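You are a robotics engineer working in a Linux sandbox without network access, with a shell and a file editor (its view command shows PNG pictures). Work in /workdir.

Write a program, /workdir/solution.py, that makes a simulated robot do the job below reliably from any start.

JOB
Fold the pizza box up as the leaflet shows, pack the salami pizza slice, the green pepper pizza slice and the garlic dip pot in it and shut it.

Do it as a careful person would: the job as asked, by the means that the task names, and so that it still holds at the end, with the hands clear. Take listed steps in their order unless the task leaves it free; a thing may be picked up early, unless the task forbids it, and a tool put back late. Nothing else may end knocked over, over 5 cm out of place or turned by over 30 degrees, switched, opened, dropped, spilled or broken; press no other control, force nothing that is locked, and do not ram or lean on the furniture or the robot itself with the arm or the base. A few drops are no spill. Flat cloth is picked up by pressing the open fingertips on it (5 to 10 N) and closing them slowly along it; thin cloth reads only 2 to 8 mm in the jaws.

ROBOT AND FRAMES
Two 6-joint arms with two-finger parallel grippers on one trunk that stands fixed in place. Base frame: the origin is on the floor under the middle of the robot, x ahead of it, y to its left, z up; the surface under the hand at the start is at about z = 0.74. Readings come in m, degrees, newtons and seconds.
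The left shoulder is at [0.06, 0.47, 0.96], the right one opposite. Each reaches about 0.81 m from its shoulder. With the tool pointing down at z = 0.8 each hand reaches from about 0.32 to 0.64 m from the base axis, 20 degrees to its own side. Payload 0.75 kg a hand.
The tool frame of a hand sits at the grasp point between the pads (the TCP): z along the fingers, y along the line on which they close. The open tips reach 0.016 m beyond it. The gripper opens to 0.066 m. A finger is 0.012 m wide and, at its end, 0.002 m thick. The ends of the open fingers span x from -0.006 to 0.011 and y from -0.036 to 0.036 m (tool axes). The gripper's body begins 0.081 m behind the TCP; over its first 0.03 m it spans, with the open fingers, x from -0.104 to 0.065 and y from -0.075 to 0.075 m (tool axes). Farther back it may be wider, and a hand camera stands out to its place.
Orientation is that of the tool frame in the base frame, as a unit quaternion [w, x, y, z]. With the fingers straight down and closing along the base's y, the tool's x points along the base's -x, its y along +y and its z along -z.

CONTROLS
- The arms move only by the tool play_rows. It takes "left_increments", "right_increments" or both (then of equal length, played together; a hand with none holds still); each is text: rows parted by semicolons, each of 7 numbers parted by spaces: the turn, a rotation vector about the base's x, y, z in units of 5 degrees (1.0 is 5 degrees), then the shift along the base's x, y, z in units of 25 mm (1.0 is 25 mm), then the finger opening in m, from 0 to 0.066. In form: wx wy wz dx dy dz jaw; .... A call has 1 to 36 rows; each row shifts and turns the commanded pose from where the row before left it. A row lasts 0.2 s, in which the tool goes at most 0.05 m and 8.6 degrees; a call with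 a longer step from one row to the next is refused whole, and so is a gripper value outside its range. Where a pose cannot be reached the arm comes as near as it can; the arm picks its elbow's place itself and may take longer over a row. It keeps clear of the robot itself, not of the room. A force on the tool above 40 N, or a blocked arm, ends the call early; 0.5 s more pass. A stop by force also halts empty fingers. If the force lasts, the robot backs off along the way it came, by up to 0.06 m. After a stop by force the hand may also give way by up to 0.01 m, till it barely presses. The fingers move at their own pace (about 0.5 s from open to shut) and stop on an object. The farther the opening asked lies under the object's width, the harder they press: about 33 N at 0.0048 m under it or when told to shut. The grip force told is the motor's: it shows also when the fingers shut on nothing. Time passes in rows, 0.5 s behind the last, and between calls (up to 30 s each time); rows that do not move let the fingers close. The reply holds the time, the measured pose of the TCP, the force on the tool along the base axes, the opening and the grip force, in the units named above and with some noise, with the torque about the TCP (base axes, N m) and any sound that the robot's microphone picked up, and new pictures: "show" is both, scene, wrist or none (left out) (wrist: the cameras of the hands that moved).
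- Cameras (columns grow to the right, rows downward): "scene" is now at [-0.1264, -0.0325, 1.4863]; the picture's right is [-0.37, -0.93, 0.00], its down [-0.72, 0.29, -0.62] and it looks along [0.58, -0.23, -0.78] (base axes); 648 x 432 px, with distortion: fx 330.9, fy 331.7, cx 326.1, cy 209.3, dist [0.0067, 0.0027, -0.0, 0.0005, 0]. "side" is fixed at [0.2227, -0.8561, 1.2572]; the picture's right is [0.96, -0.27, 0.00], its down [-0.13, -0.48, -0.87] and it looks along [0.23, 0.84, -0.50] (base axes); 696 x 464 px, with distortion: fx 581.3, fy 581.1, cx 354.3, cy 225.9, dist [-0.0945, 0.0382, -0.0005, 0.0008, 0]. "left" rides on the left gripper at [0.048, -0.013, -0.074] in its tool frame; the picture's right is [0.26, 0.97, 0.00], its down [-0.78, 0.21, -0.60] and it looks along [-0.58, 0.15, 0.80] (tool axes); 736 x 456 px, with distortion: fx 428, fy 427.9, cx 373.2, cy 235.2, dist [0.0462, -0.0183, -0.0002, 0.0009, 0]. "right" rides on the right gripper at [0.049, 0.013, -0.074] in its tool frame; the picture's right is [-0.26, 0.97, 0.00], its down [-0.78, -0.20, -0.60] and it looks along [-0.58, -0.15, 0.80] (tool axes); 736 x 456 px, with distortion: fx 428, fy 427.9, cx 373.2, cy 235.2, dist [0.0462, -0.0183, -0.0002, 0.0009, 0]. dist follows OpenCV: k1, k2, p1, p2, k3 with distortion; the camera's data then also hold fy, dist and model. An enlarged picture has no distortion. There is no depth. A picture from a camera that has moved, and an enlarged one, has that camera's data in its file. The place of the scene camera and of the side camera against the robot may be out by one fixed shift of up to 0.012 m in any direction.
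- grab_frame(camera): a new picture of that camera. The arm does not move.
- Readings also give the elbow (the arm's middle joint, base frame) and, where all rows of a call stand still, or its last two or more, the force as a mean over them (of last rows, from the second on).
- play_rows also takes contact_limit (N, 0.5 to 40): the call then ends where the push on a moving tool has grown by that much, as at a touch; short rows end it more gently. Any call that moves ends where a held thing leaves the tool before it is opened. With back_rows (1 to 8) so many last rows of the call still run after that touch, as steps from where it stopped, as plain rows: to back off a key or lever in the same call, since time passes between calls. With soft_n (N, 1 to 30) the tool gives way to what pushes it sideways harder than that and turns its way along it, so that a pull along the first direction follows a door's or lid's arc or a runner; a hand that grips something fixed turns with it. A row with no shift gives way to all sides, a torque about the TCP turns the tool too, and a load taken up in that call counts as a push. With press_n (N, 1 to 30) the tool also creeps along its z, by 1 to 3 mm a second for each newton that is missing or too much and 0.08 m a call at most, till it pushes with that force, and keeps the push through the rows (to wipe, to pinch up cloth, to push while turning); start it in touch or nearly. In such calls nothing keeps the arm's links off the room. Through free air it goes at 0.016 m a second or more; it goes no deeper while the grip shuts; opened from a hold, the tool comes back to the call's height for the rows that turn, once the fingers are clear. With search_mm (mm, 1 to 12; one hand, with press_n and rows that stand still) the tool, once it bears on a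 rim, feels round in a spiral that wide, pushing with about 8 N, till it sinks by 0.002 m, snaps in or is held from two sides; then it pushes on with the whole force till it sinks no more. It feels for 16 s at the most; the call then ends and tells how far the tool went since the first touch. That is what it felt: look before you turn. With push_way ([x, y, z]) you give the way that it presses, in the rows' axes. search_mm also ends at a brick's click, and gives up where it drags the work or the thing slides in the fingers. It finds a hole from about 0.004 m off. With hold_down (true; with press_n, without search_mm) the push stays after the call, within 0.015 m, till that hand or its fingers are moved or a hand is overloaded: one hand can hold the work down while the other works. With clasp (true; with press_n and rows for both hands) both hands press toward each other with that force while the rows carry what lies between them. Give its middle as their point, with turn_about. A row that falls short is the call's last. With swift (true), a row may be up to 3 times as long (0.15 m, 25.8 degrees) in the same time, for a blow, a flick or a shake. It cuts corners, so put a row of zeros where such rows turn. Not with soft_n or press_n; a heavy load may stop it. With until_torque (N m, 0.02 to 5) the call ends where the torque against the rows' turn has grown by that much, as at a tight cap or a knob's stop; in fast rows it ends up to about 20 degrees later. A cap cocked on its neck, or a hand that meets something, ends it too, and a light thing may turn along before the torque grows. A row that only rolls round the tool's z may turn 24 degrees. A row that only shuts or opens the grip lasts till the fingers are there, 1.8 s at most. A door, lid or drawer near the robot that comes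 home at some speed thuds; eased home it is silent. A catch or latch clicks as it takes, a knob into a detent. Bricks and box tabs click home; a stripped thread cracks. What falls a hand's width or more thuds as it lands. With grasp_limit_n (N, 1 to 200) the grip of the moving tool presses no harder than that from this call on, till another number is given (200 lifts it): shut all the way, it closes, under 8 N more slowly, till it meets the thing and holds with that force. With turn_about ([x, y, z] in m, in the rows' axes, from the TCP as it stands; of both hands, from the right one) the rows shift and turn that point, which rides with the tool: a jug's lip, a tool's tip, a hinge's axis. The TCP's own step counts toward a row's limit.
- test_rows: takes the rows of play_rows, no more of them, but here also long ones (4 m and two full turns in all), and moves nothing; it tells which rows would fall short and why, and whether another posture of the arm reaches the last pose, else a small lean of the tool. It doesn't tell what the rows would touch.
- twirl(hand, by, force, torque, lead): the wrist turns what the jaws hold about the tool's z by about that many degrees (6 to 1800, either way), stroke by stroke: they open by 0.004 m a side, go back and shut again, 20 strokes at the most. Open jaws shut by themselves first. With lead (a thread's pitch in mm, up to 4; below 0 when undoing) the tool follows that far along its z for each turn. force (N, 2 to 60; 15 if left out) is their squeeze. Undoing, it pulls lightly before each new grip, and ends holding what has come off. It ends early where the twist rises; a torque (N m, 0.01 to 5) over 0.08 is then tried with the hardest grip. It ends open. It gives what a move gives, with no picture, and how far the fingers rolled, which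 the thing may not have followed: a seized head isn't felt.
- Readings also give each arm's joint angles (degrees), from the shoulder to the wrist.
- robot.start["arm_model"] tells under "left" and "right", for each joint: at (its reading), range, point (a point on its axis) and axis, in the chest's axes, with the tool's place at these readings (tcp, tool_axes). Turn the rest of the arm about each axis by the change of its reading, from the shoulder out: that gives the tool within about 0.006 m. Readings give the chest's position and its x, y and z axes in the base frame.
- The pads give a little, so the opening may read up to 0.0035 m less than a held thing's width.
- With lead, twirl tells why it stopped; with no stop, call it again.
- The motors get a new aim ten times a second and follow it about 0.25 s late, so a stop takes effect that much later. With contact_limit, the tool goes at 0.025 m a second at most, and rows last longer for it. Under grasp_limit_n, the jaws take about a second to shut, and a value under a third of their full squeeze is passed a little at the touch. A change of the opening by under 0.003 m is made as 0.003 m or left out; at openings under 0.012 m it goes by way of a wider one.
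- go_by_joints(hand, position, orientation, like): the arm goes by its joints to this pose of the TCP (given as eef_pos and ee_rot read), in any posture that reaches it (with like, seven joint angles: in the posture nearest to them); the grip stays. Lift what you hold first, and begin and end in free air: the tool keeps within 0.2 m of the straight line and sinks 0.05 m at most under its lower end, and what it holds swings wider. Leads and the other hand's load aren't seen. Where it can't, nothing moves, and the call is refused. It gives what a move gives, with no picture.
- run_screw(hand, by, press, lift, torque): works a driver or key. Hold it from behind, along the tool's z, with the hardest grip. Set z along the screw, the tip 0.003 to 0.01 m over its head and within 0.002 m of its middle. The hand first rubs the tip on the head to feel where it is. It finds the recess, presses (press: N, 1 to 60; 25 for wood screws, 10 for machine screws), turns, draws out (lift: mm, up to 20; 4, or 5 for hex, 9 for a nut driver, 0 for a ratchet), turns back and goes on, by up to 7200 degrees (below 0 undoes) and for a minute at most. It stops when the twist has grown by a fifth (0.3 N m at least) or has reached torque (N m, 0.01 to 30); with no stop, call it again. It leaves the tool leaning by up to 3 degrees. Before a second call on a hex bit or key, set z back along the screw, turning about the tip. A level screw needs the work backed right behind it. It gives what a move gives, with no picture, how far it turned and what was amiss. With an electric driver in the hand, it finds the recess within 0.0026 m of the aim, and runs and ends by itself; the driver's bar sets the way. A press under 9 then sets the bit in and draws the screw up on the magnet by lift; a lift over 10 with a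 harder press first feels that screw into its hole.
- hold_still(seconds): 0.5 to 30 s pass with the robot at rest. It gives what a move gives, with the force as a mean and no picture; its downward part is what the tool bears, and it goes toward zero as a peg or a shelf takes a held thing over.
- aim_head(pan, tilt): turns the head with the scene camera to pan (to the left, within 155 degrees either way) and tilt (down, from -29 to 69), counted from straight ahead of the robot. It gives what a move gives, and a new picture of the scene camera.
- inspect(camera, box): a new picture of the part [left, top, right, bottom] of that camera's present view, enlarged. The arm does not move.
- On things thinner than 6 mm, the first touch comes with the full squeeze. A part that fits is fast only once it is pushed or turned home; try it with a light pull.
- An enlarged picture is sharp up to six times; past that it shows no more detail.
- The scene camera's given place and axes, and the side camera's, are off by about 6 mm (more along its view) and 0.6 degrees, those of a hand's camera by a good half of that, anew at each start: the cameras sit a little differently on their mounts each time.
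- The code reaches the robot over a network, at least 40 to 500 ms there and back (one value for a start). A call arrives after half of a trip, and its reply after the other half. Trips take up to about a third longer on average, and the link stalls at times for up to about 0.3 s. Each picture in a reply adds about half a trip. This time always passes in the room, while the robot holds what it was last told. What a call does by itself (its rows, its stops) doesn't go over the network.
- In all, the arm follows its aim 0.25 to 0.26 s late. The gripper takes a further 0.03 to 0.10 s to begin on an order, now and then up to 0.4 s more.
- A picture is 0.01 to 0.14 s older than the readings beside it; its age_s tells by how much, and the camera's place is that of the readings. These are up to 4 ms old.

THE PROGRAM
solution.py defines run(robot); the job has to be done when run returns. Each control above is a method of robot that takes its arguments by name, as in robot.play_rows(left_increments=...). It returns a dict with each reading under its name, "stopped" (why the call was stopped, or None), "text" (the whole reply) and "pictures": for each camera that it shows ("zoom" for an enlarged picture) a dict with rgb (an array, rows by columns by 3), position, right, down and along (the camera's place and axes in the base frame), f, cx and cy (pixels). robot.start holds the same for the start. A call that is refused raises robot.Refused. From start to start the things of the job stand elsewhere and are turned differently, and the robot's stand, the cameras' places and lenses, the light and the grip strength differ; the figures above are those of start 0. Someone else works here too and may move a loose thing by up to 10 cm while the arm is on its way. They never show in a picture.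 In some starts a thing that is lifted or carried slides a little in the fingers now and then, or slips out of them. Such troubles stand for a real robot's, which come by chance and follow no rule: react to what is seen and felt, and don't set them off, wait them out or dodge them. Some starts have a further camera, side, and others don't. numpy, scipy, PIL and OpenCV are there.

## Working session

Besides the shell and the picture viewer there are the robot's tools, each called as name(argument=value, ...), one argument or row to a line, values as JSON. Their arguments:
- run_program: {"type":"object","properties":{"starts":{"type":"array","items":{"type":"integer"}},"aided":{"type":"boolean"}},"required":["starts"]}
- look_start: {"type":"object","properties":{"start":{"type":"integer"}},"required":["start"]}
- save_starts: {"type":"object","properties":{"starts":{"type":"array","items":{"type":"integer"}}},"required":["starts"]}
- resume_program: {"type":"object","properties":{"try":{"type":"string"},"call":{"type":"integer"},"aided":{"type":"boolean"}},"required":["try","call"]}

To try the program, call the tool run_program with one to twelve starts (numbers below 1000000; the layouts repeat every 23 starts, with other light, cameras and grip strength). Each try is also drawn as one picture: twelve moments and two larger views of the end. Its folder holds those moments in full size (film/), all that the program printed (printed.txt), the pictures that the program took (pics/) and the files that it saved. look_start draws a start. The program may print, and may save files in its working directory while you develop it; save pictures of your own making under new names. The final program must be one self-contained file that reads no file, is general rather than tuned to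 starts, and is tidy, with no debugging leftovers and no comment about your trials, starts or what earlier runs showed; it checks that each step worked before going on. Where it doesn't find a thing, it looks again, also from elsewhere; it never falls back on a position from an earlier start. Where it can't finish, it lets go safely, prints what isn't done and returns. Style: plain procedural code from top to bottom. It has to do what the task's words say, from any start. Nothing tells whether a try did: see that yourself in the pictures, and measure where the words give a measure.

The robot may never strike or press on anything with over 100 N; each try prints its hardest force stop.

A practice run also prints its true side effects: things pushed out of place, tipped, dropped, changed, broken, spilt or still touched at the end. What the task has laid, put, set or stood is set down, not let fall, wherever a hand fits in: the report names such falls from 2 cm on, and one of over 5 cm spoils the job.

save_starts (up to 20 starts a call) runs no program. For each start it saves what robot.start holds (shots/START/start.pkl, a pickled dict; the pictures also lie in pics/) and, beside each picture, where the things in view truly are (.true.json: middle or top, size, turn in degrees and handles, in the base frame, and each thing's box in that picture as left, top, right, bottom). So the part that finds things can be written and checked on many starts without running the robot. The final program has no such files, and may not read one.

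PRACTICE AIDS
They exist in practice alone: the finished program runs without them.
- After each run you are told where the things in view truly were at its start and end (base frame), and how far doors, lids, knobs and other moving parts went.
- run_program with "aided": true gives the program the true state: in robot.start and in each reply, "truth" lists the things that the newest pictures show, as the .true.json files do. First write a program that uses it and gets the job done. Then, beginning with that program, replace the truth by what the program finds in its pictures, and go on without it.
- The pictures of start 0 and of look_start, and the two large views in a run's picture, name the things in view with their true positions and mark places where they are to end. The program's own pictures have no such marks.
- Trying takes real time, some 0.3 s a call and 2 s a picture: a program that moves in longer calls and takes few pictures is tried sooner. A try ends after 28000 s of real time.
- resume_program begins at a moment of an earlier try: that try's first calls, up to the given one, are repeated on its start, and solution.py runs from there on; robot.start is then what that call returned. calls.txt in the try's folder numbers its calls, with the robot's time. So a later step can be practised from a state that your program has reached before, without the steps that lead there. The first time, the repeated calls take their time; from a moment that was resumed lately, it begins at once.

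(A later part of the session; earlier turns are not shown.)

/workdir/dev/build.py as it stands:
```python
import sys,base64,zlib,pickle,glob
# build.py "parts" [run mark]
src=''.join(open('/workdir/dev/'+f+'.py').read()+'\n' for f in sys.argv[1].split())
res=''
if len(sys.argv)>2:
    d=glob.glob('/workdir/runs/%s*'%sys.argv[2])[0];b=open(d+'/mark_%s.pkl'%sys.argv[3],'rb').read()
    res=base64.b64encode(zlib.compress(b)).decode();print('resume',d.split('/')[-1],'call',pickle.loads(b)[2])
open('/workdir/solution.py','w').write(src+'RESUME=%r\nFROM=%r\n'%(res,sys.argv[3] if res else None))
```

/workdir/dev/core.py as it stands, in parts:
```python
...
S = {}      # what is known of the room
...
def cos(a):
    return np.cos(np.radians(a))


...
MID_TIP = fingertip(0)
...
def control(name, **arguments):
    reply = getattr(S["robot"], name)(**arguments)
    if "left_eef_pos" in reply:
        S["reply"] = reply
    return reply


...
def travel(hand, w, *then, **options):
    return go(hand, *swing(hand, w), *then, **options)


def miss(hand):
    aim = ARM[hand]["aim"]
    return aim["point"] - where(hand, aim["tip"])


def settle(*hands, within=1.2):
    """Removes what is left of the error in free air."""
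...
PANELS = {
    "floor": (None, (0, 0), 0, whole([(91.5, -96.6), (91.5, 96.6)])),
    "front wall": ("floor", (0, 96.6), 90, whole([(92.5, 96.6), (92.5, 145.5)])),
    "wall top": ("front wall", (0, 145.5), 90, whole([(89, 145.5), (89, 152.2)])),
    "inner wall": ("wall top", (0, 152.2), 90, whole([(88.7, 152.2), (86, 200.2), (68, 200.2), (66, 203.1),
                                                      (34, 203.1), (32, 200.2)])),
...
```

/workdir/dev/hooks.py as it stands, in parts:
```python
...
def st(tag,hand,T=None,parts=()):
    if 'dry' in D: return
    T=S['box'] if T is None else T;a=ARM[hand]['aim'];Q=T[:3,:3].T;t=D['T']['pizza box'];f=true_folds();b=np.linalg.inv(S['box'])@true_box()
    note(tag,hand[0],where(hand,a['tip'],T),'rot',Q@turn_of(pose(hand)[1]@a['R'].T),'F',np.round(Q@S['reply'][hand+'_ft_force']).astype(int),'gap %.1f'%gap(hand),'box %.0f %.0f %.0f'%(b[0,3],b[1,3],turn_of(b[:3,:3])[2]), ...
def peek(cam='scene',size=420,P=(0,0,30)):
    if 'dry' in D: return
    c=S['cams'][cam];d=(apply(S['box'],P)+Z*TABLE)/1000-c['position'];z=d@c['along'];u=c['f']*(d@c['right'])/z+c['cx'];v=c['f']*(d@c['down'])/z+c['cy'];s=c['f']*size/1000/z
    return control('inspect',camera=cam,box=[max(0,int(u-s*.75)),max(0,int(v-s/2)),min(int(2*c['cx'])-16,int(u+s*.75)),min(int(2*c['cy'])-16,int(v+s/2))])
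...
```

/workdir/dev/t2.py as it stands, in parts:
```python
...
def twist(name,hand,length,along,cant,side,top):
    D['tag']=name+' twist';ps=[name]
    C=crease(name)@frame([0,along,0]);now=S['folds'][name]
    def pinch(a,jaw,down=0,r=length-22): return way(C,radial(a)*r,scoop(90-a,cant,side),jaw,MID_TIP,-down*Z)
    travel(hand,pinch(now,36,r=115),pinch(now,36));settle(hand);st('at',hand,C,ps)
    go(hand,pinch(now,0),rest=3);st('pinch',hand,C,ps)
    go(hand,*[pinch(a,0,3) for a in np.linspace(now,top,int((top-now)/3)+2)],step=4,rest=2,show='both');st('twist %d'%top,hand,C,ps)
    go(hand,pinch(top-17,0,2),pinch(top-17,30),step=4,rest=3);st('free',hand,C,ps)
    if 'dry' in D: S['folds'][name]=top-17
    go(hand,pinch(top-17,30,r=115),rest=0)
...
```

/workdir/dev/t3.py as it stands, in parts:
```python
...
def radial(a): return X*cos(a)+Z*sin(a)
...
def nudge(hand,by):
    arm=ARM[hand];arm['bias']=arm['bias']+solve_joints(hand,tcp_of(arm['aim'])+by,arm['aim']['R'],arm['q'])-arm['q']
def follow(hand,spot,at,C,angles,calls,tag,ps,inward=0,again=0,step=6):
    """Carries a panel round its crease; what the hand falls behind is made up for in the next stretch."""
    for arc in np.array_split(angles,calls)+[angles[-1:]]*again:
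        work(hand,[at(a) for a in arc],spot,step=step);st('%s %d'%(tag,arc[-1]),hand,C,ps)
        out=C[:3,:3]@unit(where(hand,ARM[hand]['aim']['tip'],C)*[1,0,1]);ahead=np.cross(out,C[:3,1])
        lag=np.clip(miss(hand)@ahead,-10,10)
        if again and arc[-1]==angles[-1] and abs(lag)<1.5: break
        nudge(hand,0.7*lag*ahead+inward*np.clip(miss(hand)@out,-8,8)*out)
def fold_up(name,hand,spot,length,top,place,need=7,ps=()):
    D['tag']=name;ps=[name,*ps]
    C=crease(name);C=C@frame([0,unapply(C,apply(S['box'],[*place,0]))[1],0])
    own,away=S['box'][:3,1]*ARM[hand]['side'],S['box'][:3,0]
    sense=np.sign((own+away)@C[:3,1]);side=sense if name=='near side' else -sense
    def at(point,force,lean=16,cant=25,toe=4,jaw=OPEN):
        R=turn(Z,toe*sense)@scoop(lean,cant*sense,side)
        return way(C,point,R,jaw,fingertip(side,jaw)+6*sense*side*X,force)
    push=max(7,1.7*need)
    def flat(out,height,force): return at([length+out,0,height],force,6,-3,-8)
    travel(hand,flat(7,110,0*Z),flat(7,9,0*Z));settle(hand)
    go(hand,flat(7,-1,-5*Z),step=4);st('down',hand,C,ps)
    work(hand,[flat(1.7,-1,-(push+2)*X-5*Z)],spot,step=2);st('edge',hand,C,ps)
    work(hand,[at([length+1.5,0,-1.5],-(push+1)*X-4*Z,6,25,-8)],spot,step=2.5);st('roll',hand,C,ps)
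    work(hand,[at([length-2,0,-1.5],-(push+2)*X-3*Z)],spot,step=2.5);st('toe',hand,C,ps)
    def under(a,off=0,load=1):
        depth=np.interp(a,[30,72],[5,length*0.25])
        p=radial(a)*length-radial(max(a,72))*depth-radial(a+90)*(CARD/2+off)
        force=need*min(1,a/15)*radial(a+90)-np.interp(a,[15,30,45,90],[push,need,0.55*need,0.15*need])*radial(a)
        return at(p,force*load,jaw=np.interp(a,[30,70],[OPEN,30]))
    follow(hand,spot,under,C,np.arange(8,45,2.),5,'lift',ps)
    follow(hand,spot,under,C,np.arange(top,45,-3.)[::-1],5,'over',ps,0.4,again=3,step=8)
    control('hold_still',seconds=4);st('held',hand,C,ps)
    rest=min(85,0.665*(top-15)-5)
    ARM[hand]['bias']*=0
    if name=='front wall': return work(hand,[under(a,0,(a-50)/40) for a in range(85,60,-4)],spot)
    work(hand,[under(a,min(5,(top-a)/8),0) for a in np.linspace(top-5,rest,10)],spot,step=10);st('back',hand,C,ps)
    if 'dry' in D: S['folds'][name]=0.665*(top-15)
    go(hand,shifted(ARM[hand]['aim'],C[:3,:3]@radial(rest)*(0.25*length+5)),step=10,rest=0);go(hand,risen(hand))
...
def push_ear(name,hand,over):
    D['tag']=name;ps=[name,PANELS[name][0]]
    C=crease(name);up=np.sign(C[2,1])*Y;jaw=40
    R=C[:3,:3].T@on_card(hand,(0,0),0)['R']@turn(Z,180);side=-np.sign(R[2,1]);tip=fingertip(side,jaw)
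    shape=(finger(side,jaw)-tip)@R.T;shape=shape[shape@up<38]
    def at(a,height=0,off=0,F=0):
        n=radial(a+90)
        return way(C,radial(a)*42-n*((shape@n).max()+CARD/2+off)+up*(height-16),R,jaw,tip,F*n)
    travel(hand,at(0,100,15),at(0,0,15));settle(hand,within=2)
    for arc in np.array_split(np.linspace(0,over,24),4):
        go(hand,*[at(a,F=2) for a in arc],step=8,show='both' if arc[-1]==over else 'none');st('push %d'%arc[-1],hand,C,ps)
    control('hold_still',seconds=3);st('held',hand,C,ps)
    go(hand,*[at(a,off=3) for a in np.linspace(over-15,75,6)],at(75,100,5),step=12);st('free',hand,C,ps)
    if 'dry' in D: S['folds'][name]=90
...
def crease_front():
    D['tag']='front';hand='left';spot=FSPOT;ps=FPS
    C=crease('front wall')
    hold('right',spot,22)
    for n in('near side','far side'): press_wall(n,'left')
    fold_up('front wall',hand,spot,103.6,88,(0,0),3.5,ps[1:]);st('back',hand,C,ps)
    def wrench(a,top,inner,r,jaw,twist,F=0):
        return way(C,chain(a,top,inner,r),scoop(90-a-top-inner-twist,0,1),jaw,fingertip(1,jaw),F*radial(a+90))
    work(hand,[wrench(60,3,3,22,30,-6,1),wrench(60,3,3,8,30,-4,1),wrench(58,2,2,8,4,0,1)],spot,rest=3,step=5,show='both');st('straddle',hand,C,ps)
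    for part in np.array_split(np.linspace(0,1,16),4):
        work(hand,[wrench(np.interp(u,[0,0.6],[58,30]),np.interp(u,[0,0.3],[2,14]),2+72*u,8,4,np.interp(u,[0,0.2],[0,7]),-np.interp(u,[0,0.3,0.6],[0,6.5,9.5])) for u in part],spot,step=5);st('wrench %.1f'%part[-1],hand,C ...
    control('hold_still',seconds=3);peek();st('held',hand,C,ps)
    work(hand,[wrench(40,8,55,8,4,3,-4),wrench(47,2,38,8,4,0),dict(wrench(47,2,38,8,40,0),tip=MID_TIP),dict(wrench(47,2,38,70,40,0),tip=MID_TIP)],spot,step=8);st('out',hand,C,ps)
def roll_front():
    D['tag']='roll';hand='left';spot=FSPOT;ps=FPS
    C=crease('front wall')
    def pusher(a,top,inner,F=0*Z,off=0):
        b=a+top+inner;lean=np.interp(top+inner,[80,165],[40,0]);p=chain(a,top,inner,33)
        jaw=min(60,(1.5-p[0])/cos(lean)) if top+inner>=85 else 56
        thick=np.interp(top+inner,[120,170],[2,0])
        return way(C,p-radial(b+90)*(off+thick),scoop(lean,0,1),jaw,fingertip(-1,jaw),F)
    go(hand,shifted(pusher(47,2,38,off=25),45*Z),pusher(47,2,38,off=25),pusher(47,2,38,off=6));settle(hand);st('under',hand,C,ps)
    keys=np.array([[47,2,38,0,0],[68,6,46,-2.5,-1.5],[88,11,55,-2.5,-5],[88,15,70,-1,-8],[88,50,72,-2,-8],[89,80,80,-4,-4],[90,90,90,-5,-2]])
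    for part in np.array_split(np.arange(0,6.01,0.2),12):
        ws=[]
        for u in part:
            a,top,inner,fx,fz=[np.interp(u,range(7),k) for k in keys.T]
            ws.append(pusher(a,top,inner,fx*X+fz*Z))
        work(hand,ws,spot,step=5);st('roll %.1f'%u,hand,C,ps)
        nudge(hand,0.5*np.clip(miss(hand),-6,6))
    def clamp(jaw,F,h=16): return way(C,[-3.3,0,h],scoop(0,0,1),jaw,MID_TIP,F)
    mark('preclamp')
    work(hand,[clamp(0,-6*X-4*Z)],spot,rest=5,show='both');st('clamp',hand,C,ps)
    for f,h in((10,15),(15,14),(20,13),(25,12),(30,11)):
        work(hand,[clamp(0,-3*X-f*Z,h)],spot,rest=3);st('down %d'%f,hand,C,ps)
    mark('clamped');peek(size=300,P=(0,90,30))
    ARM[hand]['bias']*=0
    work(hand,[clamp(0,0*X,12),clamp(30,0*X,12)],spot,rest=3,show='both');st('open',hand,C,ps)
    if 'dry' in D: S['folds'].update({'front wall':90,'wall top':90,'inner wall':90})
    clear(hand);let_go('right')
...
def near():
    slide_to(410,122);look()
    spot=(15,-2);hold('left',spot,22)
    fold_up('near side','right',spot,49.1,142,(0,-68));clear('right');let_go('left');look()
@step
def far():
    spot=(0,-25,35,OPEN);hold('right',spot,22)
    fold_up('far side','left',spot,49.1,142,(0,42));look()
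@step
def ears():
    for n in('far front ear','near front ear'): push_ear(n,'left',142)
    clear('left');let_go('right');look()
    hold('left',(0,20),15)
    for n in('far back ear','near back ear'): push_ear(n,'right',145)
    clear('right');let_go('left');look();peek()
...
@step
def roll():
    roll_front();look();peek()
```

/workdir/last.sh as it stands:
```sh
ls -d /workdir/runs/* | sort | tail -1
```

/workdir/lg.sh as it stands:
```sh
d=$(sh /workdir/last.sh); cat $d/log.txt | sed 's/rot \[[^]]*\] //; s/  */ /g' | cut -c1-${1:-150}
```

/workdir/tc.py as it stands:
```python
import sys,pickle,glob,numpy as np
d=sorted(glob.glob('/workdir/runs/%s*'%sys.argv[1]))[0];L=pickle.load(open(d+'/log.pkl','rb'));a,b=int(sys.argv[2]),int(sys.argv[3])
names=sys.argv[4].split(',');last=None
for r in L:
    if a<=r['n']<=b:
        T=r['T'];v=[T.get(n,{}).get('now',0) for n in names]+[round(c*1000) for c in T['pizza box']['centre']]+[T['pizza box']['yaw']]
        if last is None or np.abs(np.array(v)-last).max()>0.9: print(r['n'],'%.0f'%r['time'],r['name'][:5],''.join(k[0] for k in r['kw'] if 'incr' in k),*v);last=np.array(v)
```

View /workdir/m.png

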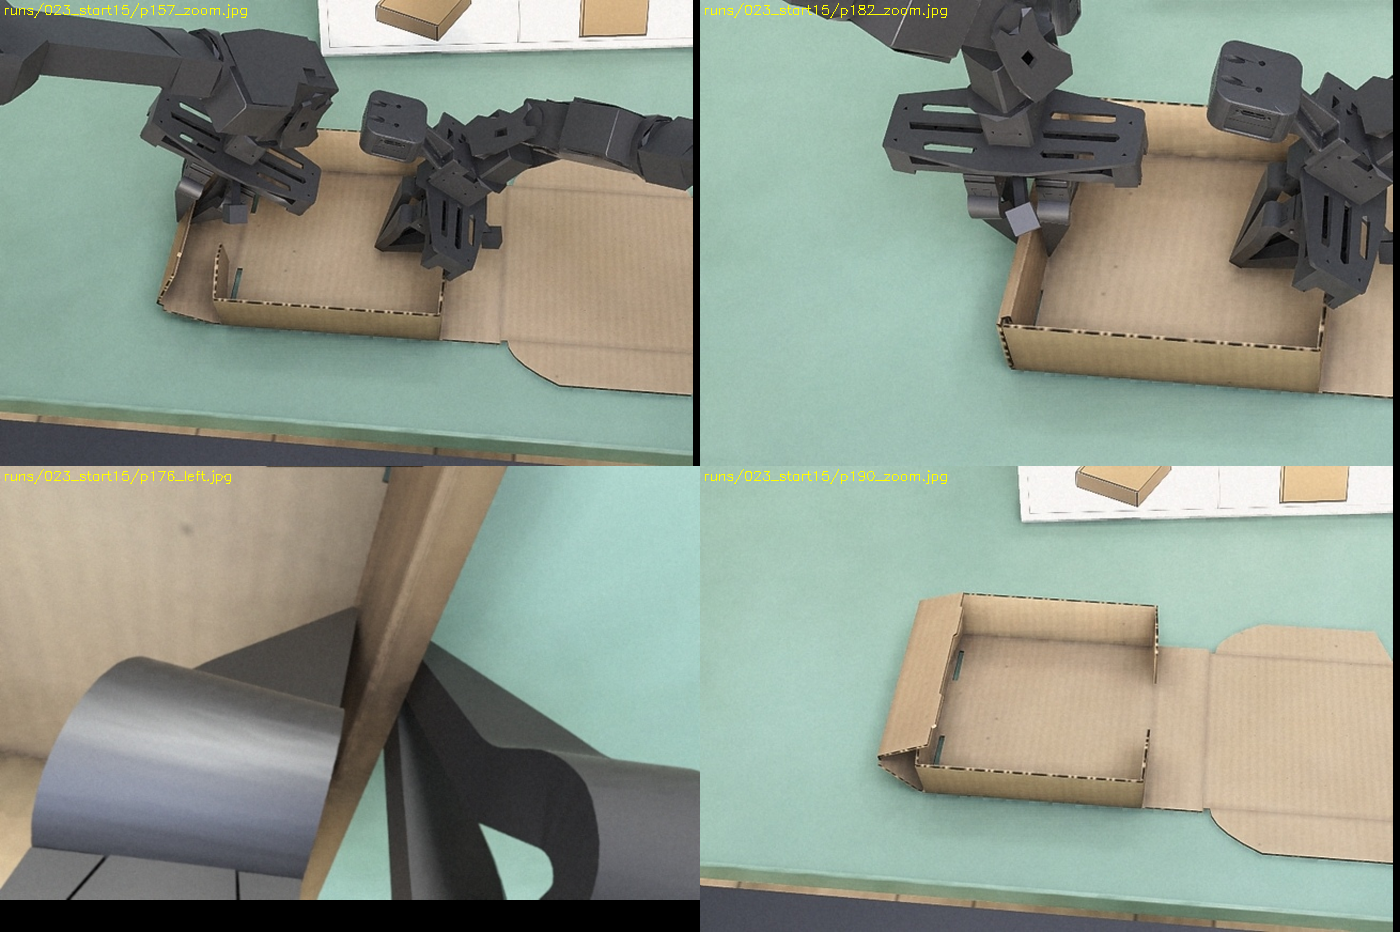

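```bash
cd /workdir/dev; python3 - <<'E'
s=open('t3.py').read()
s=s.replace("np.interp(u,[0,0.6],[58,30]),np.interp(u,[0,0.3],[2,14]),2+72*u,8,4,np.interp(u,[0,0.2],[0,7]),-np.interp(u,[0,0.3,0.6],[0,6.5,9.5])) for u in part]","np.interp(u,[0,0.8],[58,40]),np.interp(u,[0,0.4],[2,14]),2+46*u,8,4,np.interp(u,[0,0.3],[0,7]),-np.interp(u,[0,0.4,0.8],[0,5,7])) for u in part]")
s=s.replace("[wrench(40,8,55,8,4,3,-4),wrench(47,2,38,8,4,0),dict(wrench(47,2,38,8,40,0),tip=MID_TIP),dict(wrench(47,2,38,70,40,0),tip=MID_TIP)]","[wrench(45,8,35,8,4,3,-3),dict(wrench(47,2,25,8,40,0),tip=MID_TIP),dict(wrench(47,2,25,70,40,0),tip=MID_TIP)]")
s=s.replace("control('hold_still',seconds=3);peek();st('held',hand,C,ps)","st('held',hand,C,ps)")
s=s.replace("pusher(47,2,38,","pusher(47,2,25,")
s=s.replace("keys=np.array([[47,2,38,0,0],[68,6,46,-2.5,-1.5],[88,11,55,-2.5,-5],[88,15,70,-1,-8],[88,50,72,-2,-8],[89,80,80,-4,-4],[90,90,90,-5,-2]])",
"keys=np.array([[47,2,25,0,0],[68,5,35,-2.5,-1],[86,10,45,-2.5,-5],[85,40,55,0,-10],[87,85,55,2,-10],[89,85,80,5,-6],[90,85,95,5,-2]])")
s=s.replace("jaw=min(60,(1.5-p[0])/cos(lean)) if top+inner>=85 else 56","jaw=min(56,(4-p[0])/cos(lean)+8*(top+inner<150)) if top+inner>=85 else 56")
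s=s.replace("nudge(hand,0.5*np.clip(miss(hand),-6,6))","nudge(hand,0.4*np.clip(miss(hand),-4,4))")
s=s.replace("for f,h in((10,15),(15,14),(20,13),(25,12),(30,11)):","for f,h in((10,15),(18,13)):")
open('t3.py','w').write(s)
E
python3 build.py "core hooks t3 main" 022 front; sed -n '/^def crease_front/,/^STEPS/p' t3.py | cut -c1-200 | tail -32
```

```text
resume 022_start15 call 122
    for part in np.array_split(np.linspace(0,1,16),4):
        work(hand,[wrench(np.interp(u,[0,0.8],[58,40]),np.interp(u,[0,0.4],[2,14]),2+46*u,8,4,np.interp(u,[0,0.3],[0,7]),-np.interp(u,[0,0.4,0.8],[0,5,7])) for u in part],spot,step=5);st('wrench %.1f'
    st('held',hand,C,ps)
    work(hand,[wrench(45,8,35,8,4,3,-3),dict(wrench(47,2,25,8,40,0),tip=MID_TIP),dict(wrench(47,2,25,70,40,0),tip=MID_TIP)],spot,step=8);st('out',hand,C,ps)
def roll_front():
    D['tag']='roll';hand='left';spot=FSPOT;ps=FPS
    C=crease('front wall')
    def pusher(a,top,inner,F=0*Z,off=0):
        b=a+top+inner;lean=np.interp(top+inner,[80,165],[40,0]);p=chain(a,top,inner,33)
        jaw=min(56,(4-p[0])/cos(lean)+8*(top+inner<150)) if top+inner>=85 else 56
        thick=np.interp(top+inner,[120,170],[2,0])
        return way(C,p-radial(b+90)*(off+thick),scoop(lean,0,1),jaw,fingertip(-1,jaw),F)
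    go(hand,shifted(pusher(47,2,25,off=25),45*Z),pusher(47,2,25,off=25),pusher(47,2,25,off=6));settle(hand);st('under',hand,C,ps)
    keys=np.array([[47,2,25,0,0],[68,5,35,-2.5,-1],[86,10,45,-2.5,-5],[85,40,55,0,-10],[87,85,55,2,-10],[89,85,80,5,-6],[90,85,95,5,-2]])
    for part in np.array_split(np.arange(0,6.01,0.2),12):
        ws=[]
        for u in part:
            a,top,inner,fx,fz=[np.interp(u,range(7),k) for k in keys.T]
            ws.append(pusher(a,top,inner,fx*X+fz*Z))
        work(hand,ws,spot,step=5);st('roll %.1f'%u,hand,C,ps)
        nudge(hand,0.4*np.clip(miss(hand),-4,4))
    def clamp(jaw,F,h=16): return way(C,[-3.3,0,h],scoop(0,0,1),jaw,MID_TIP,F)
    mark('preclamp')
    work(hand,[clamp(0,-6*X-4*Z)],spot,rest=5,show='both');st('clamp',hand,C,ps)
    for f,h in((10,15),(18,13)):
        work(hand,[clamp(0,-3*X-f*Z,h)],spot,rest=3);st('down %d'%f,hand,C,ps)
    mark('clamped');peek(size=300,P=(0,90,30))
    ARM[hand]['bias']*=0
    work(hand,[clamp(0,0*X,12),clamp(30,0*X,12)],spot,rest=3,show='both');st('open',hand,C,ps)
    if 'dry' in D: S['folds'].update({'front wall':90,'wall top':90,'inner wall':90})
    clear(hand);let_go('right')
STEPS=[]
```

resume_program(
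  try="022_start15",
  call=122,
  aided=true,
)

```text
start 15: the program ran to its end; ended at 461 s after 65 calls; force stops 1, the hardest at 48 N; side effects: none; picture: runs/024_start15/film.png
truly, at the start (base frame, m): pizza box middle [0.431, 0.124, 0.741], turned 178.0 degrees; salami pizza slice middle [0.611, -0.359, 0.762], turned 92.0 degrees; pizza box inside top [0.431, 0.122, 0.743], turned 178.0 degrees; green pepper pizza slice middle [0.526, -0.368, 0.762], turned 101.0 degrees; garlic dip pot middle [0.439, -0.378, 0.763], turned -83.0 degrees; pizza board middle [0.526, -0.368, 0.746], turned -83.0 degrees; pizza box right back ear middle [0.311, 0.007, 0.741], turned to 0.0 degrees (shut 90.0, open 0.0); pizza box right side middle [0.315, 0.127, 0.741], turned to 0.0 degrees (shut 90.0, open 0.0); pizza box back wall middle [0.427, 0.003, 0.741], turned to -0.0 degrees (shut 90.0, open 0.0); pizza box lid flap middle [0.421, -0.225, 0.741], turned to 0.0 degrees (shut 90.0, open 0.0); pizza box right lid wing middle [0.318, -0.114, 0.741], turned to 0.0 degrees (shut 90.0, open 0.0); pizza box lid middle [0.424, -0.113, 0.741], turned to 0.0 degrees (shut 90.0, open 0.0); pizza box right front ear middle [0.319, 0.25, 0.741], turned to -0.0 degrees (shut 90.0, open 0.0); pizza box left back ear middle [0.543, 0.0, 0.741], turned to 0.0 degrees (shut 90.0, open 0.0); pizza box left side middle [0.547, 0.12, 0.741], turned to 0.0 degrees (shut 90.0, open 0.0); pizza box front wall middle [0.435, 0.245, 0.741], turned to -0.0 degrees (shut 90.0, open 0.0)
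truly, at the end (base frame, m): pizza box middle [0.422, 0.129, 0.742], turned 180.0 degrees; salami pizza slice middle [0.611, -0.359, 0.762], turned 92.0 degrees; pizza box inside top [0.422, 0.128, 0.743], turned 180.0 degrees; green pepper pizza slice middle [0.526, -0.368, 0.762], turned 101.0 degrees; garlic dip pot middle [0.439, -0.378, 0.763], turned -83.0 degrees; pizza box wall top middle [0.423, 0.256, 0.784], turned to 32.9 degrees (shut 90.0, open 0.0); pizza box inner wall middle [0.423, 0.234, 0.797], turned to 71.6 degrees (shut 90.0, open 0.0); pizza box right front ear middle [0.357, 0.226, 0.769], turned to 83.8 degrees (shut 90.0, open 0.0); pizza box front wall middle [0.423, 0.241, 0.761], turned to 52.9 degrees (shut 90.0, open 0.0); pizza board middle [0.526, -0.368, 0.746], turned -83.0 degrees; pizza box lid flap middle [0.421, -0.219, 0.742], turned to 0.0 degrees (shut 90.0, open 0.0); pizza box left front ear middle [0.489, 0.226, 0.77], turned to 82.9 degrees (shut 90.0, open 0.0); pizza box right side middle [0.328, 0.13, 0.766], turned to 83.7 degrees (shut 90.0, open 0.0); pizza box right lid wing middle [0.315, -0.111, 0.742], turned to 0.0 degrees (shut 90.0, open 0.0); pizza box lid middle [0.421, -0.108, 0.741], turned to -0.0 degrees (shut 90.0, open 0.0); pizza box left side middle [0.517, 0.129, 0.766], turned to 81.6 degrees (shut 90.0, open 0.0)
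truly, parts that move: pizza box right back ear turns from 90 (shut) to 0 (open) degrees: 0 at the start, 0 to 88 on the way, 87.8 at the end; pizza box right side turns from 90 (shut) to 0 (open) degrees: 0 at the start, 0 to 92 on the way, 83.7 at the end; pizza box back wall turns from 90 (shut) to 0 (open) degrees: -0 at the start, -0 to -0 on the way, 0 at the end; pizza box lid flap turns from 90 (shut) to 0 (open) degrees: 0 at the start, 0 to 0 on the way, 0 at the end; pizza box right lid wing turns from 90 (shut) to 0 (open) degrees: 0 at the start, 0 to 0 on the way, 0 at the end; pizza box lid turns from 90 (shut) to 0 (open) degrees: 0 at the start, -0.1 to 0 on the way, -0 at the end; pizza box right front ear turns from 90 (shut) to 0 (open) degrees: -0 at the start, -0 to 107.9 on the way, 83.8 at the end; pizza box left back ear turns from 90 (shut) to 0 (open) degrees: 0 at the start, 0 to 86.4 on the way, 86.2 at the end
```

```bash
cd /workdir; sh lg.sh 170 | tail -32
```

```text
153 straddle l [33.5 -1. 55.6] F [ 0 -1 2] gap 4.7 box 1 2 0 63.3 -0.6 -0.9 82.9 84.0 79.4 81.8
154 wrench 0.2 l [38.4 -1.4 52.1] F [0 2 2] gap 5.0 box 1 2 0 56.8 6.1 6.0 82.9 83.8 79.4 81.8
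155 wrench 0.5 l [43.7 -1.5 47.9] F [3 6 3] gap 4.7 box 0 2 0 47.4 12.3 24.4 82.9 83.7 79.4 81.8
156 wrench 0.7 l [49. -1.4 42.6] F [2 6 4] gap 5.3 box 0 2 0 39.0 12.9 37.7 82.9 83.7 79.4 81.8
157 wrench 1.0 l [48.4 -1.5 42. ] F [4 5 2] gap 5.3 box 0 2 0 37.2 12.9 50.4 82.9 83.7 79.4 81.8
157 held l [48.4 -1.5 42. ] F [4 5 2] gap 5.3 box 0 2 0 37.2 12.9 50.4 82.9 83.7 79.4 81.8
158 out l [ 57. 0.7 110.2] F [-1 0 -6] gap 40.3 box 1 2 0 48.0 1.3 23.4 82.9 83.7 79.4 81.8
158 MARK roll
161 under l [56.5 -0.5 70.9] F [ 0 -8 -5] gap 56.4 box 1 2 0 48.0 1.3 23.4 82.9 83.7 79.4 81.8
162 roll 0.4 l [37.7 -0.6 80.3] F [ 2 1 -6] gap 56.1 box 1 2 0 60.3 1.3 23.4 82.9 83.7 79.4 81.8
163 roll 1.0 l [12. 1.5 85.8] F [ 3 2 -3] gap 56.1 box 1 2 0 76.1 2.4 25.2 86.1 86.7 78.9 81.2
164 roll 1.6 l [-8.3 1.7 80. ] F [3 4 4] gap 56.1 box 1 2 0 88.5 4.2 29.4 89.2 89.3 78.9 81.2
165 roll 2.2 l [-20.8 0.8 72. ] F [4 6 7] gap 56.4 box 1 2 0 91.2 10.7 43.5 94.2 95.5 78.8 81.1
166 roll 2.8 l [-27.5 0.9 60.1] F [4 3 2] gap 52.7 box 1 2 0 92.4 15.3 63.4 101.4 104.7 78.7 80.9
167 roll 3.4 l [-29.7 -0.3 53. ] F [13 14 27] gap 50.2 box 1 2 0 92.8 18.0 74.2 103.3 107.9 79.5 80.8
168 STOP stopped in row 2 (left hand): the force on the tool passed its limit a
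168 roll 4.0 l [-3.7 -3.6 59.8] F [-2 -4 3] gap 50.2 box 1 2 0 92.3 17.2 73.0 103.0 104.0 80.4 81.0
169 roll 4.4 l [-25.8 -5.8 39.8] F [ 9 16 31] gap 32.2 box 3 2 -0 90.6 16.3 102.4 91.3 91.3 81.8 81.9
170 roll 4.8 l [-20.6 -5.9 33.7] F [ 5 11 26] gap 27.3 box 3 2 -0 89.4 20.6 113.1 89.5 89.5 83.7 83.7
171 roll 5.2 l [-15.6 -6.3 28.4] F [-2 3 22] gap 22.0 box 3 2 -0 89.5 31.9 116.7 89.5 89.5 85.5 85.5
172 STOP stopped in row 3 (left hand): the held thing left the tool; the comman
173 roll 5.6 l [-9.6 -3.1 17. ] F [1 6 5] gap 15.8 box 2 3 0 90.3 46.8 121.4 89.8 89.8 87.4 87.4
174 STOP stopped in row 3 (left hand): the held thing left the tool; the comman
175 roll 6.0 l [-3.2 -2.6 15. ] F [2 5 3] gap 13.0 box 2 7 -0 90.5 51.0 121.4 89.9 89.9 87.5 87.5
175 MARK preclamp
176 clamp l [ 4.5 -2.6 15.1] F [14 2 7] gap 8.1 box 2 7 -0 90.6 58.4 121.0 90.0 90.0 87.7 87.7
177 down 10 l [ 4.5 -2.8 14.9] F [13 4 15] gap 8.1 box 2 7 -0 90.5 58.9 120.5 90.0 90.0 87.8 87.8
178 down 18 l [ 4.4 -2.9 14.7] F [10 1 26] gap 8.1 box 2 7 -0 90.5 59.6 119.8 90.0 90.0 87.9 87.9
178 MARK clamped
180 open l [-5.4 -5.5 16.4] F [1 0 4] gap 28.8 box 2 7 -0 89.7 46.5 104.4 90.4 90.3 86.6 86.7
187 MARK end
187 END {'front wall': 52.9, 'wall top': 32.9, 'inner wall': 71.6, 'far side': 81.6, 'near side': 83.7, 'far front ear': 82.9, 'near front ear': 83.8, 'far back ear': 86.
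```

```bash
cd /workdir; cat runs/021*/log.txt | sed 's/rot \[[^]]*\] //; s/  */ /g' | tail -26 | cut -c1-150; python3 - <<'E'
import json
for t in json.load(open('/workdir/shots/15/pics/000_scene.true.json')):
    if isinstance(t,dict) and any(k in t['name'] for k in('wall','inside','ear')): print({k:v for k,v in t.items() if k not in('box',)})
E
```

```text
132 lift 44 l [69.2 0.4 58.8] F [ 5 2 -5] gap 53.6 box 1 1 0 36.7 11.0 9.9 86.3 85.6 74.2 75.3
133 over 54 l [53.1 0.5 66.2] F [ 5 5 -2] gap 45.0 box 1 1 0 48.3 9.4 8.3 86.3 85.6 74.2 75.3
134 over 63 l [41.8 1. 69. ] F [7 9 2] gap 36.9 box 1 1 0 56.3 8.7 7.5 86.3 85.6 74.2 75.3
135 over 72 l [25.4 0.4 72.1] F [ 8 11 2] gap 30.7 box 1 1 0 69.7 6.7 5.5 86.3 85.6 74.2 75.3
136 over 81 l [13.4 0.8 75. ] F [ 7 11 2] gap 30.7 box 1 1 0 79.3 6.3 5.1 86.3 86.3 74.2 75.3
137 over 90 l [ 1.3 1. 76.2] F [ 7 11 1] gap 30.7 box 1 1 0 88.5 5.8 4.8 89.1 89.1 74.2 75.3
138 held l [ 0.5 0.6 76.3] F [7 9 1] gap 30.7 box 1 1 0 89.4 5.4 4.5 89.5 89.5 74.2 75.3
139 back l [73.2 1.5 58.2] F [-3 -6 0] gap 52.7 box 1 1 0 49.2 1.4 1.4 86.3 85.7 74.2 75.3
141 MARK x
142 under l [65. -2.7 65.2] F [1 1 3] gap 55.8 box 1 1 0 49.9 1.4 1.4 86.3 85.7 74.2 75.3
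143 up 66 l [32.9 -2. 87.2] F [ 2 1 -5] gap 55.5 box 1 2 0 72.2 1.7 1.4 86.3 85.7 74.2 75.3
144 up 90 l [-9. -0.1 91. ] F [6 7 4] gap 55.5 box 1 2 0 93.2 7.4 6.1 100.9 101.8 74.2 75.3
145 roll 40 l [-31.2 0.8 84.7] F [6 4 5] gap 55.5 box 1 2 0 98.2 19.4 12.9 125.8 131.0 72.6 74.4
146 roll 60 l [-40. 4.1 73.3] F [3 5 8] gap 56.4 box 1 2 0 99.1 36.0 13.1 126.9 134.8 70.2 73.2
147 roll 80 l [-40. 3.5 61.6] F [ 8 8 16] gap 57.7 box 1 2 0 99.9 48.4 13.4 129.9 137.7 70.5 72.7
148 roll 100 l [-40.5 2.4 58.2] F [ 9 10 17] gap 54.2 box 1 2 0 100.8 51.3 14.6 135.1 138.7 72.5 71.9
149 roll 120 l [-40.4 1.4 56.6] F [15 16 25] gap 45.0 box 1 2 0 100.5 53.7 15.4 138.3 139.3 73.4 72.7
150 STOP stopped in row 4 (left hand): the force on the tool passed its limit at 45 N (the readings are from after the stop); the commanded pose is no
150 roll 140 l [-18. -2.8 64.7] F [-4 -3 6] gap 46.8 box 3 -2 0 98.6 55.7 12.2 132.7 132.5 73.3 73.5
151 STOP stopped in row 7 (left hand): the force on the tool passed its limit at 41 N (the readings are from after the stop); the commanded pose is no
151 roll 160 l [-23.6 -9.4 68.7] F [-2 -7 3] gap 31.3 box 5 -9 -1 98.7 56.5 10.8 132.8 133.7 73.2 73.6
152 roll 180 l [-41.6 -11.7 57.5] F [ 2 1 26] gap 9.0 box 7 -14 -1 98.3 57.2 10.3 130.1 131.6 74.9 73.9
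153 clamp l [-40.8 -11.4 55.2] F [-4 -3 24] gap 0.0 box 7 -13 -1 96.1 65.4 11.1 133.6 134.7 79.2 78.7
154 open l [-25.9 -12.2 53.6] F [-2 2 28] gap 30.1 box 7 -14 -1 96.0 67.5 10.2 135.0 136.1 79.9 79.6
161 MARK end
161 END {'front wall': 57.7, 'wall top': 37.7, 'inner wall': 3.3, 'far side': 79.9, 'near side': 79.8, 'far front ear': 86.3, 'near front ear': 85.7, 
```

```bash
cd /workdir; for r in runs/01[2-9]* runs/02[01]*; do echo == $r; grep -E "over 1[3-9]|held|back |END" $r/log.txt | sed 's/rot \[[^]]*\] //; s/  */ /g' | cut -c1-170 | head -14; done | head -110
```

```text
== runs/012_start15
76 END {'far side': 31.9, 'near side': 30.6}
== runs/013_start15
135 END {'far side': 30.9}
== runs/014_start15
62 back l [45.8 1.2 14.3] F [-3 3 5] gap 30.7 box -1 1 0 16.6
65 held l [-4.5 2.1 49.4] F [ 8 4 16] gap 29.5 box -2 2 0 94.4
66 back l [45.4 2.2 12.3] F [-4 3 4] gap 30.7 box -2 2 0 14.3
69 back l [29.2 -0.3 2.9] F [-13 5 4] gap 29.8 box -2 2 0 67.3
71 back l [17.6 -1.7 17.8] F [-11 6 3] gap 29.8 box -2 2 0 78.5
73 held l [-30.1 1. 24.1] F [14 -4 3] gap 31.3 box -3 3 1 141.3
74 back l [ 9.4 -1.6 23.5] F [-13 6 2] gap 29.8 box -3 3 1 84.2
76 back l [ 5.7 -1.2 25.1] F [-11 5 3] gap 29.8 box -3 3 1 85.9
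77 END {'far side': 85.9, 'far front ear': -11.6, 'far back ear': -11.6}
== runs/015_start15
11 END {}
== runs/016_start15
22 held r [-40. 4.3 21.4] F [ 7 4 11] gap 30.7 box 4 1 2 153.2
23 back r [11.8 1.7 31.9] F [ -7 -12 -4] gap 30.4 box 4 1 2 89.2
56 held l [-28.4 -1.2 25.2] F [ 9 -1 5] gap 32.2 box 1 2 1 141.2
57 back l [13.5 -0.4 35.3] F [-13 5 3] gap 30.7 box 1 2 1 82.8
126 END {'wall top': 3.7, 'inner wall': 35.7, 'back wall': 2.7, 'lid': 16.5, 'far side': 70.2, 'near side': 82.3, 'far front ear': 3.3, 'near front ear': 3.1, 'near back 
== runs/017_start15
20 over 142 -2.1 r [-27.9 0. 26.2] F [11 12 13] gap 31.3 box 1 -2 -0 139.8
21 over 142 -1.6 r [-28.4 0.1 25.8] F [10 11 12] gap 31.3 box 1 -2 -0 141.1
22 held r [-29. 0.1 25.2] F [ 8 8 11] gap 31.3 box 1 -2 -0 142.0
23 back r [12.5 1.1 30.5] F [ -5 -13 -6] gap 30.4 box 1 -2 -0 83.3
55 over 142 -1.2 l [-23.1 1.7 26.7] F [14 -4 1] gap 31.6 box 1 2 0 135.3
56 over 142 +0.2 l [-23.6 1.7 26.5] F [10 -3 0] gap 31.9 box 1 2 0 135.9
57 over 142 +1.4 l [-24.3 1.8 25.8] F [16 -6 2] gap 31.9 box 1 2 0 137.4
58 over 142 +2.4 l [-24.6 1.8 25.7] F [12 -2 3] gap 31.9 box 1 2 0 138.0
59 held l [-24.9 1.9 25.7] F [11 -2 2] gap 32.2 box 1 2 0 138.4
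60 back l [11.9 -1.4 34.9] F [-12 4 3] gap 30.7 box 1 2 0 81.8
76 held l [-31.9 14.2 26.4] F [ 5 -2 6] gap 40.0 box 1 2 0 146.8 75.8
84 held l [-31.2 -18.3 25.7] F [-1 -1 2] gap 40.0 box 1 2 0 149.4 74.8
105 held r [-34. -24.2 26.8] F [11 0 11] gap 40.0 box -9 -10 -2 165.2 70.4
115 held r [-26.5 26.8 27.5] F [ 6 -4 -2] gap 40.0 box -6 -11 -1 156.1 91.0
== runs/018_start15
15 END {}
== runs/019_start15
99 END {}
== runs/020_start15
24 END {'near side': 70.2}
== runs/021_start15
31 over 142 r [-25.1 1.3 23.6] F [ 9 10 13] gap 30.7 box 0 -1 0 138.5
32 over 142 r [-26.4 1.1 22.6] F [ 9 11 12] gap 30.7 box 0 -1 0 140.8
33 held r [-26.7 1.3 22. ] F [ 8 9 11] gap 30.7 box 0 0 0 142.0
34 back r [12.4 1.5 29.6] F [ -6 -11 -5] gap 30.4 box 0 0 0 83.3
63 over 142 l [-24.9 -0.5 25.8] F [12 -4 1] gap 30.4 box 0 2 0 134.4
64 over 142 l [-25.9 -0.6 25.1] F [14 -4 1] gap 31.0 box 0 1 0 135.8
65 over 142 l [-26.4 -0.6 24.7] F [15 -5 2] gap 31.0 box 0 1 0 136.9
66 over 142 l [-26.4 -0.5 24.6] F [14 -4 2] gap 31.0 box 0 1 0 137.2
67 held l [-26.5 -0.5 24.6] F [12 -3 2] gap 31.0 box 0 1 0 137.2
68 back l [10.1 -1.6 34.1] F [-14 6 2] gap 30.4 box 0 1 0 81.2
77 held l [-31.9 13.8 25.9] F [ 5 -1 7] gap 39.4 box 0 0 0 149.4 77.2
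85 held l [-31.2 -17.6 26.8] F [-1 -1 4] gap 39.4 box 0 0 0 148.2 78.6
102 held r [-31.8 -18.6 26.4] F [13 0 12] gap 40.0 box 1 -2 -0 150.3 75.6
110 held r [-34.8 17.6 19.7] F [ 9 -4 -4] gap 40.0 box 1 -2 -0 159.4 75.3
```

```bash
cd /workdir; python3 tc.py 016 15 30 "right side,right front ear,right back ear,front wall,back wall" | head -20; python3 tc.py 014 68 77 "left side,left front ear,left back ear,front wall,back wall" | head; python3 tc.py 021 28 36 "right side,right front ear,right back ear,front wall,back wall"; python3 tc.py 021 58 70 "left side,left front ear,left back ear,front wall,back wall"; python3 - <<'E'
import pickle,numpy as np
np.set_printoptions(precision=1,suppress=True,linewidth=200)
L=pickle.load(open('/workdir/runs/021_start15/log.pkl','rb'))
for r in L:
    if r['n'] in(62,63,64,65,66,67):
        print(r['n'],np.array(r['left_eef_pos'])*1000,r['left_ft_force'],r['left_moment'],r['sent']['left'][0],r['left_joint angles'],r['right_ft_force'])
E
```

```text
15 36 hold_  24.8 0.0 0.0 0.0 0.0 432 123 741 179.0
16 39 play_ rl 8.8 0.0 0.0 0.0 0.0 432 123 741 179.0
18 45 play_ rl 42.3 0.0 0.0 0.1 0.0 435 125 741 179.0
19 49 play_ rl 110.1 0.0 0.0 0.1 0.0 435 125 741 179.0
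20 53 play_ rl 144.4 -20.6 -20.5 0.0 0.0 435 125 741 180.0
21 54 play_ rl 147.6 -29.5 -29.5 0.0 0.0 435 125 741 180.0
22 59 hold_  153.2 -53.3 -53.2 0.0 0.0 435 125 741 180.0
23 62 play_ rl 89.2 -25.5 -25.5 0.0 0.0 435 125 741 180.0
26 71 play_ l 89.2 -25.5 -25.5 0.0 -0.0 435 125 742 180.0
68 218 play_ lr 134.2 -0.1 -0.1 0.0 0.0 384 122 741 -178.0
69 222 play_ lr 67.3 -0.5 -0.5 0.0 0.0 384 122 741 -178.0
70 227 play_ lr 139.5 -9.6 -9.6 0.0 0.0 384 122 741 -178.0
71 231 play_ lr 78.5 -0.9 -0.9 0.0 0.0 384 122 741 -178.0
72 236 play_ lr 139.8 -10.4 -10.3 0.0 0.0 384 122 741 -178.0
73 246 hold_  141.3 -14.1 -14.1 0.0 0.0 383 123 741 -177.0
74 250 play_ lr 84.2 -1.1 -1.1 0.0 0.0 383 123 741 -177.0
75 255 play_ lr 145.9 -24.7 -24.6 0.0 0.0 383 123 741 -177.0
76 259 play_ lr 85.9 -11.6 -11.6 0.0 0.0 383 123 741 -177.0
28 66 play_ rl 78.6 0.0 0.0 0.0 0.0 418 122 741 180.0
29 69 play_ rl 105.3 0.0 0.0 0.0 0.0 418 122 741 180.0
30 71 play_ rl 124.5 0.0 0.0 0.0 0.0 418 122 741 180.0
31 74 play_ rl 138.5 -6.7 -6.7 0.0 0.0 418 122 741 180.0
32 75 play_ rl 140.8 -12.7 -12.7 0.0 0.0 418 122 741 180.0
33 80 hold_  142.0 -16.0 -16.0 0.0 0.0 418 123 741 180.0
34 83 play_ rl 83.3 -3.6 -3.5 0.0 0.0 418 123 741 180.0
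36 86 play_ r 83.3 -3.6 -3.5 0.0 0.0 419 123 741 180.0
58 140 play_ lr 42.5 0.0 0.0 0.0 0.0 419 123 741 -180.0
59 143 play_ lr 64.2 0.0 0.0 0.0 0.0 419 123 741 -180.0
60 145 play_ lr 84.1 0.0 0.0 0.0 0.0 419 124 741 -180.0
61 148 play_ lr 107.5 0.0 0.0 0.0 0.0 419 124 741 -180.0
62 150 play_ lr 125.4 0.0 0.0 0.0 0.0 419 124 741 -180.0
63 152 play_ lr 134.4 -0.4 -0.3 0.0 0.0 419 124 741 -180.0
64 154 play_ lr 135.8 -2.2 -2.1 0.0 0.0 419 123 741 -180.0
65 155 play_ lr 136.9 -4.5 -4.5 0.0 0.0 419 123 741 -180.0
66 156 play_ lr 137.2 -5.5 -5.5 0.0 0.0 419 123 741 -180.0
68 164 play_ lr 81.2 -0.8 -0.8 0.0 0.0 419 123 741 -180.0
62 [482.7 163.4 797.1] [14.3, -4.7, -0.7] [0.14, 0.02, -0.06] [478.8 153.   65.5] [24.2, 46.9, 0.0, 74.3, 35.9, 65.4, 102.3] [-5.2, -1.1, 25.0]
63 [478.2 163.2 793.4] [12.5, -3.8, 1.3] [-0.07, 0.0, -0.07] [474.3 156.   57.9] [24.5, 46.4, 0.0, 76.1, 36.2, 63.9, 101.4] [-0.9, 1.9, 23.8]
64 [477.2 163.1 792.7] [13.8, -4.2, 1.1] [0.15, -0.01, -0.04] [472.3 156.   56.3] [24.5, 46.1, 0.0, 76.8, 36.5, 63.1, 101.2] [-1.6, -0.3, 23.5]
65 [476.7 163.1 792.2] [15.0, -4.6, 2.5] [0.1, -0.03, -0.02] [471.  155.9  55.3] [24.5, 46.0, 0.0, 77.3, 36.7, 62.7, 101.0] [-2.3, 1.3, 23.2]
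66 [476.7 163.3 792.1] [14.2, -3.7, 1.8] [0.14, -0.03, -0.07] [470.  155.9  54.5] [24.5, 45.9, 0.0, 77.4, 36.8, 62.6, 100.9] [-1.6, 0.8, 24.2]
67 [476.6 163.3 792.1] [12.2, -3.3, 2.4] [0.06, -0.03, -0.06] [470.  155.9  54.5] [24.5, 45.9, 0.0, 77.5, 36.8, 62.5, 100.9] [-1.9, 0.9, 24.1]
```

```bash
cd /workdir/dev; cp t3.py t4.py; python3 - <<'E'
s=open('t4.py').read()
s=s.replace("force=need*min(1,a/15)*radial(a+90)-","force=(need*min(1,a/15)+np.interp(a,[132,142],[0,10]))*radial(a+90)-")
s=s.replace("control('hold_still',seconds=4);st('held',hand,C,ps)\n    rest","control('hold_still',seconds=2);st('held',hand,C,ps)\n    rest")
s=s.replace("follow(hand,spot,under,C,np.arange(top,45,-3.)[::-1],5,'over',ps,0.4,again=3,step=8)",
"follow(hand,spot,under,C,np.arange(min(top,132),45,-3.)[::-1],4,'over',ps,0.4,step=8)\n    if top>132: follow(hand,spot,under,C,np.arange(top,132,-2.)[::-1],4,'more',ps,0.4,again=3,step=8)")
s=s.replace("49.1,142,(0,-68))","49.1,159,(0,-68),ps=['near front ear','near back ear'])").replace("49.1,142,(0,42))","49.1,159,(0,42),ps=['far front ear','far back ear'])")
s=s.replace("travel(hand,at(0,100,15),at(0,0,15));settle(hand,within=2)\n    for arc in np.array_split(np.linspace(0,over,24),4):","now=S['folds'][name]\n    travel(hand,at(now,100,15),at(now,0,15));settle(hand,within=2)\n    for arc in np.array_split(np.linspace(now,over,28),4):")
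s=s.replace(",show='both' if arc[-1]==over else 'none'","")
s=s.replace("if 'dry' in D: S['folds'][name]=0.665*(top-15)","if 'dry' in D: S['folds'].update({name:0.665*(top-15),name[:-4]+'front ear':-40,name[:-4]+'back ear':-40})")
s=s.replace("@step\ndef ears():\n","@step\ndef ears():\n    if 'dry' not in D: peek();return\n")
s=s.replace("def roll():\n","def roll():\n    if min(S['folds'][n] for n in PANELS if 'ear' in n.split())<60: return\n")
open('t4.py','w').write(s)
E
python3 build.py "core hooks t4 main"; python3 dry.py | head -40;  python3 build.py "core hooks t4 main" 021 near
```

```text
near side fold_up 74 hh 22  | r lim 7 reach 592 [ 68  62  43  -7  76 -12]
near side fold_up 75 hh 23  | r lim 6 [ 68  63  43  -7  75 -12]
near side work 52 hh 17  | r lim 6 [ 68  64  42  -7  76 -12]
near side work 52 hh 18  | r lim 9 [ 65  45  85   5  25 -23]
near side hold 26 hh 226  | r lim 8 [ 52  62  51  31  43 -57]
near side hold 27 hh 260  | r lim 7 [ 52  63  51  32  42 -57]
far side fold_up 74 hh 21  | l lim 8 reach 591 [ 33  62  44   0  81 115]
far side fold_up 75 hh 24  | l lim 7 [ 33  63  44   0  80 115]
far side work 52 hh 23  | l lim 7 [ 34  61  47   0  79 116] | r lim 7 [ 52  63  51  32  42 -57]
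far side work 52 hh 25  | l lim 9 [24 54 66 29 62 93] | r lim 7 [ 52  63  51  32  42 -57]
far side work 52 hh 53  | r lim 7 [ 52  63  51  32  42 -57]
far side work 52 hh 50  | r lim 7 [ 52  63  51  32  42 -57]
far side work 52 hh 47  | r lim 7 [ 52  63  51  32  42 -57]
far side work 52 hh 45  | r lim 7 [ 52  63  51  32  42 -57]
far side work 52 hh 44  | r lim 7 [ 52  63  51  32  42 -57]
far side work 52 hh 44  | r lim 7 [ 52  63  51  32  42 -57]
far side work 52 hh 41  | r lim 7 [ 52  63  51  32  42 -57]
far side work 52 hh 36  | r lim 7 [ 52  63  51  32  42 -57]
far side work 52 hh 34  | r lim 7 [ 52  63  51  32  42 -57]
far side work 52 hh 33  | r lim 7 [ 52  63  51  32  42 -57]
far side work 52 hh 32  | r lim 7 [ 52  63  51  32  42 -57]
far side work 52 hh 32  | r lim 7 [ 52  63  51  32  42 -57]
far side work 52 hh 33  | r lim 7 [ 52  63  51  32  42 -57]
far side work 52 hh 33  | r lim 7 [ 52  63  51  32  42 -57]
far side work 52 hh 32  | r lim 7 [ 52  63  51  32  42 -57]
near front ear let_go 29 hh 257  | r lim 7 [ 52  61  51  31  43 -57]
near front ear clear 23 hh 226  | r lim 11 [ 52  53  49  27  52 -50]
near front ear hold 27 hh 466  | l pan 11 near front ear [  33   37  104   51   33 -100]
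far back ear push_ear 105 hh 91  | r lim -5 reach 613 [ 39  76  20  25  66 122]
far back ear push_ear 105 hh 99  | r lim -5 reach 613 [ 39  76  20  25  66 122]
far back ear push_ear 105 hh 99  | r lim -5 reach 613 [ 39  76  20  25  66 122]
far back ear push_ear 105 hh 99  | r lim -5 reach 613 [ 39  76  20  25  66 122]
far back ear push_ear 107 hh 97  | r lim -10 reach 606 [ 40  56  62  32  46 110]
far back ear push_ear 107 hh 36  | r lim 9 [ 47  61  53  28  47 121]
far back ear push_ear 109 hh 45  | r lim 11 [ 45  42  69  28  50 120]
near back ear let_go 29 hh 464  | l pan 11 near front ear [ 33  35 104  49  34 -97]
front hold 26 hh 248  | r lim 11 [ 50  58  61  44  36 -70]
front hold 27 hh 278  | r lim 10 fin 10 near back ear [ 50  59  60  44  36 -71]
front wall work 52 hh 112  | r lim 10 [ 50  59  60  44  36 -71]
front wall work 52 hh 113  | r lim 10 [ 50  59  60  44  36 -71]
resume 021_start15 call 2
```

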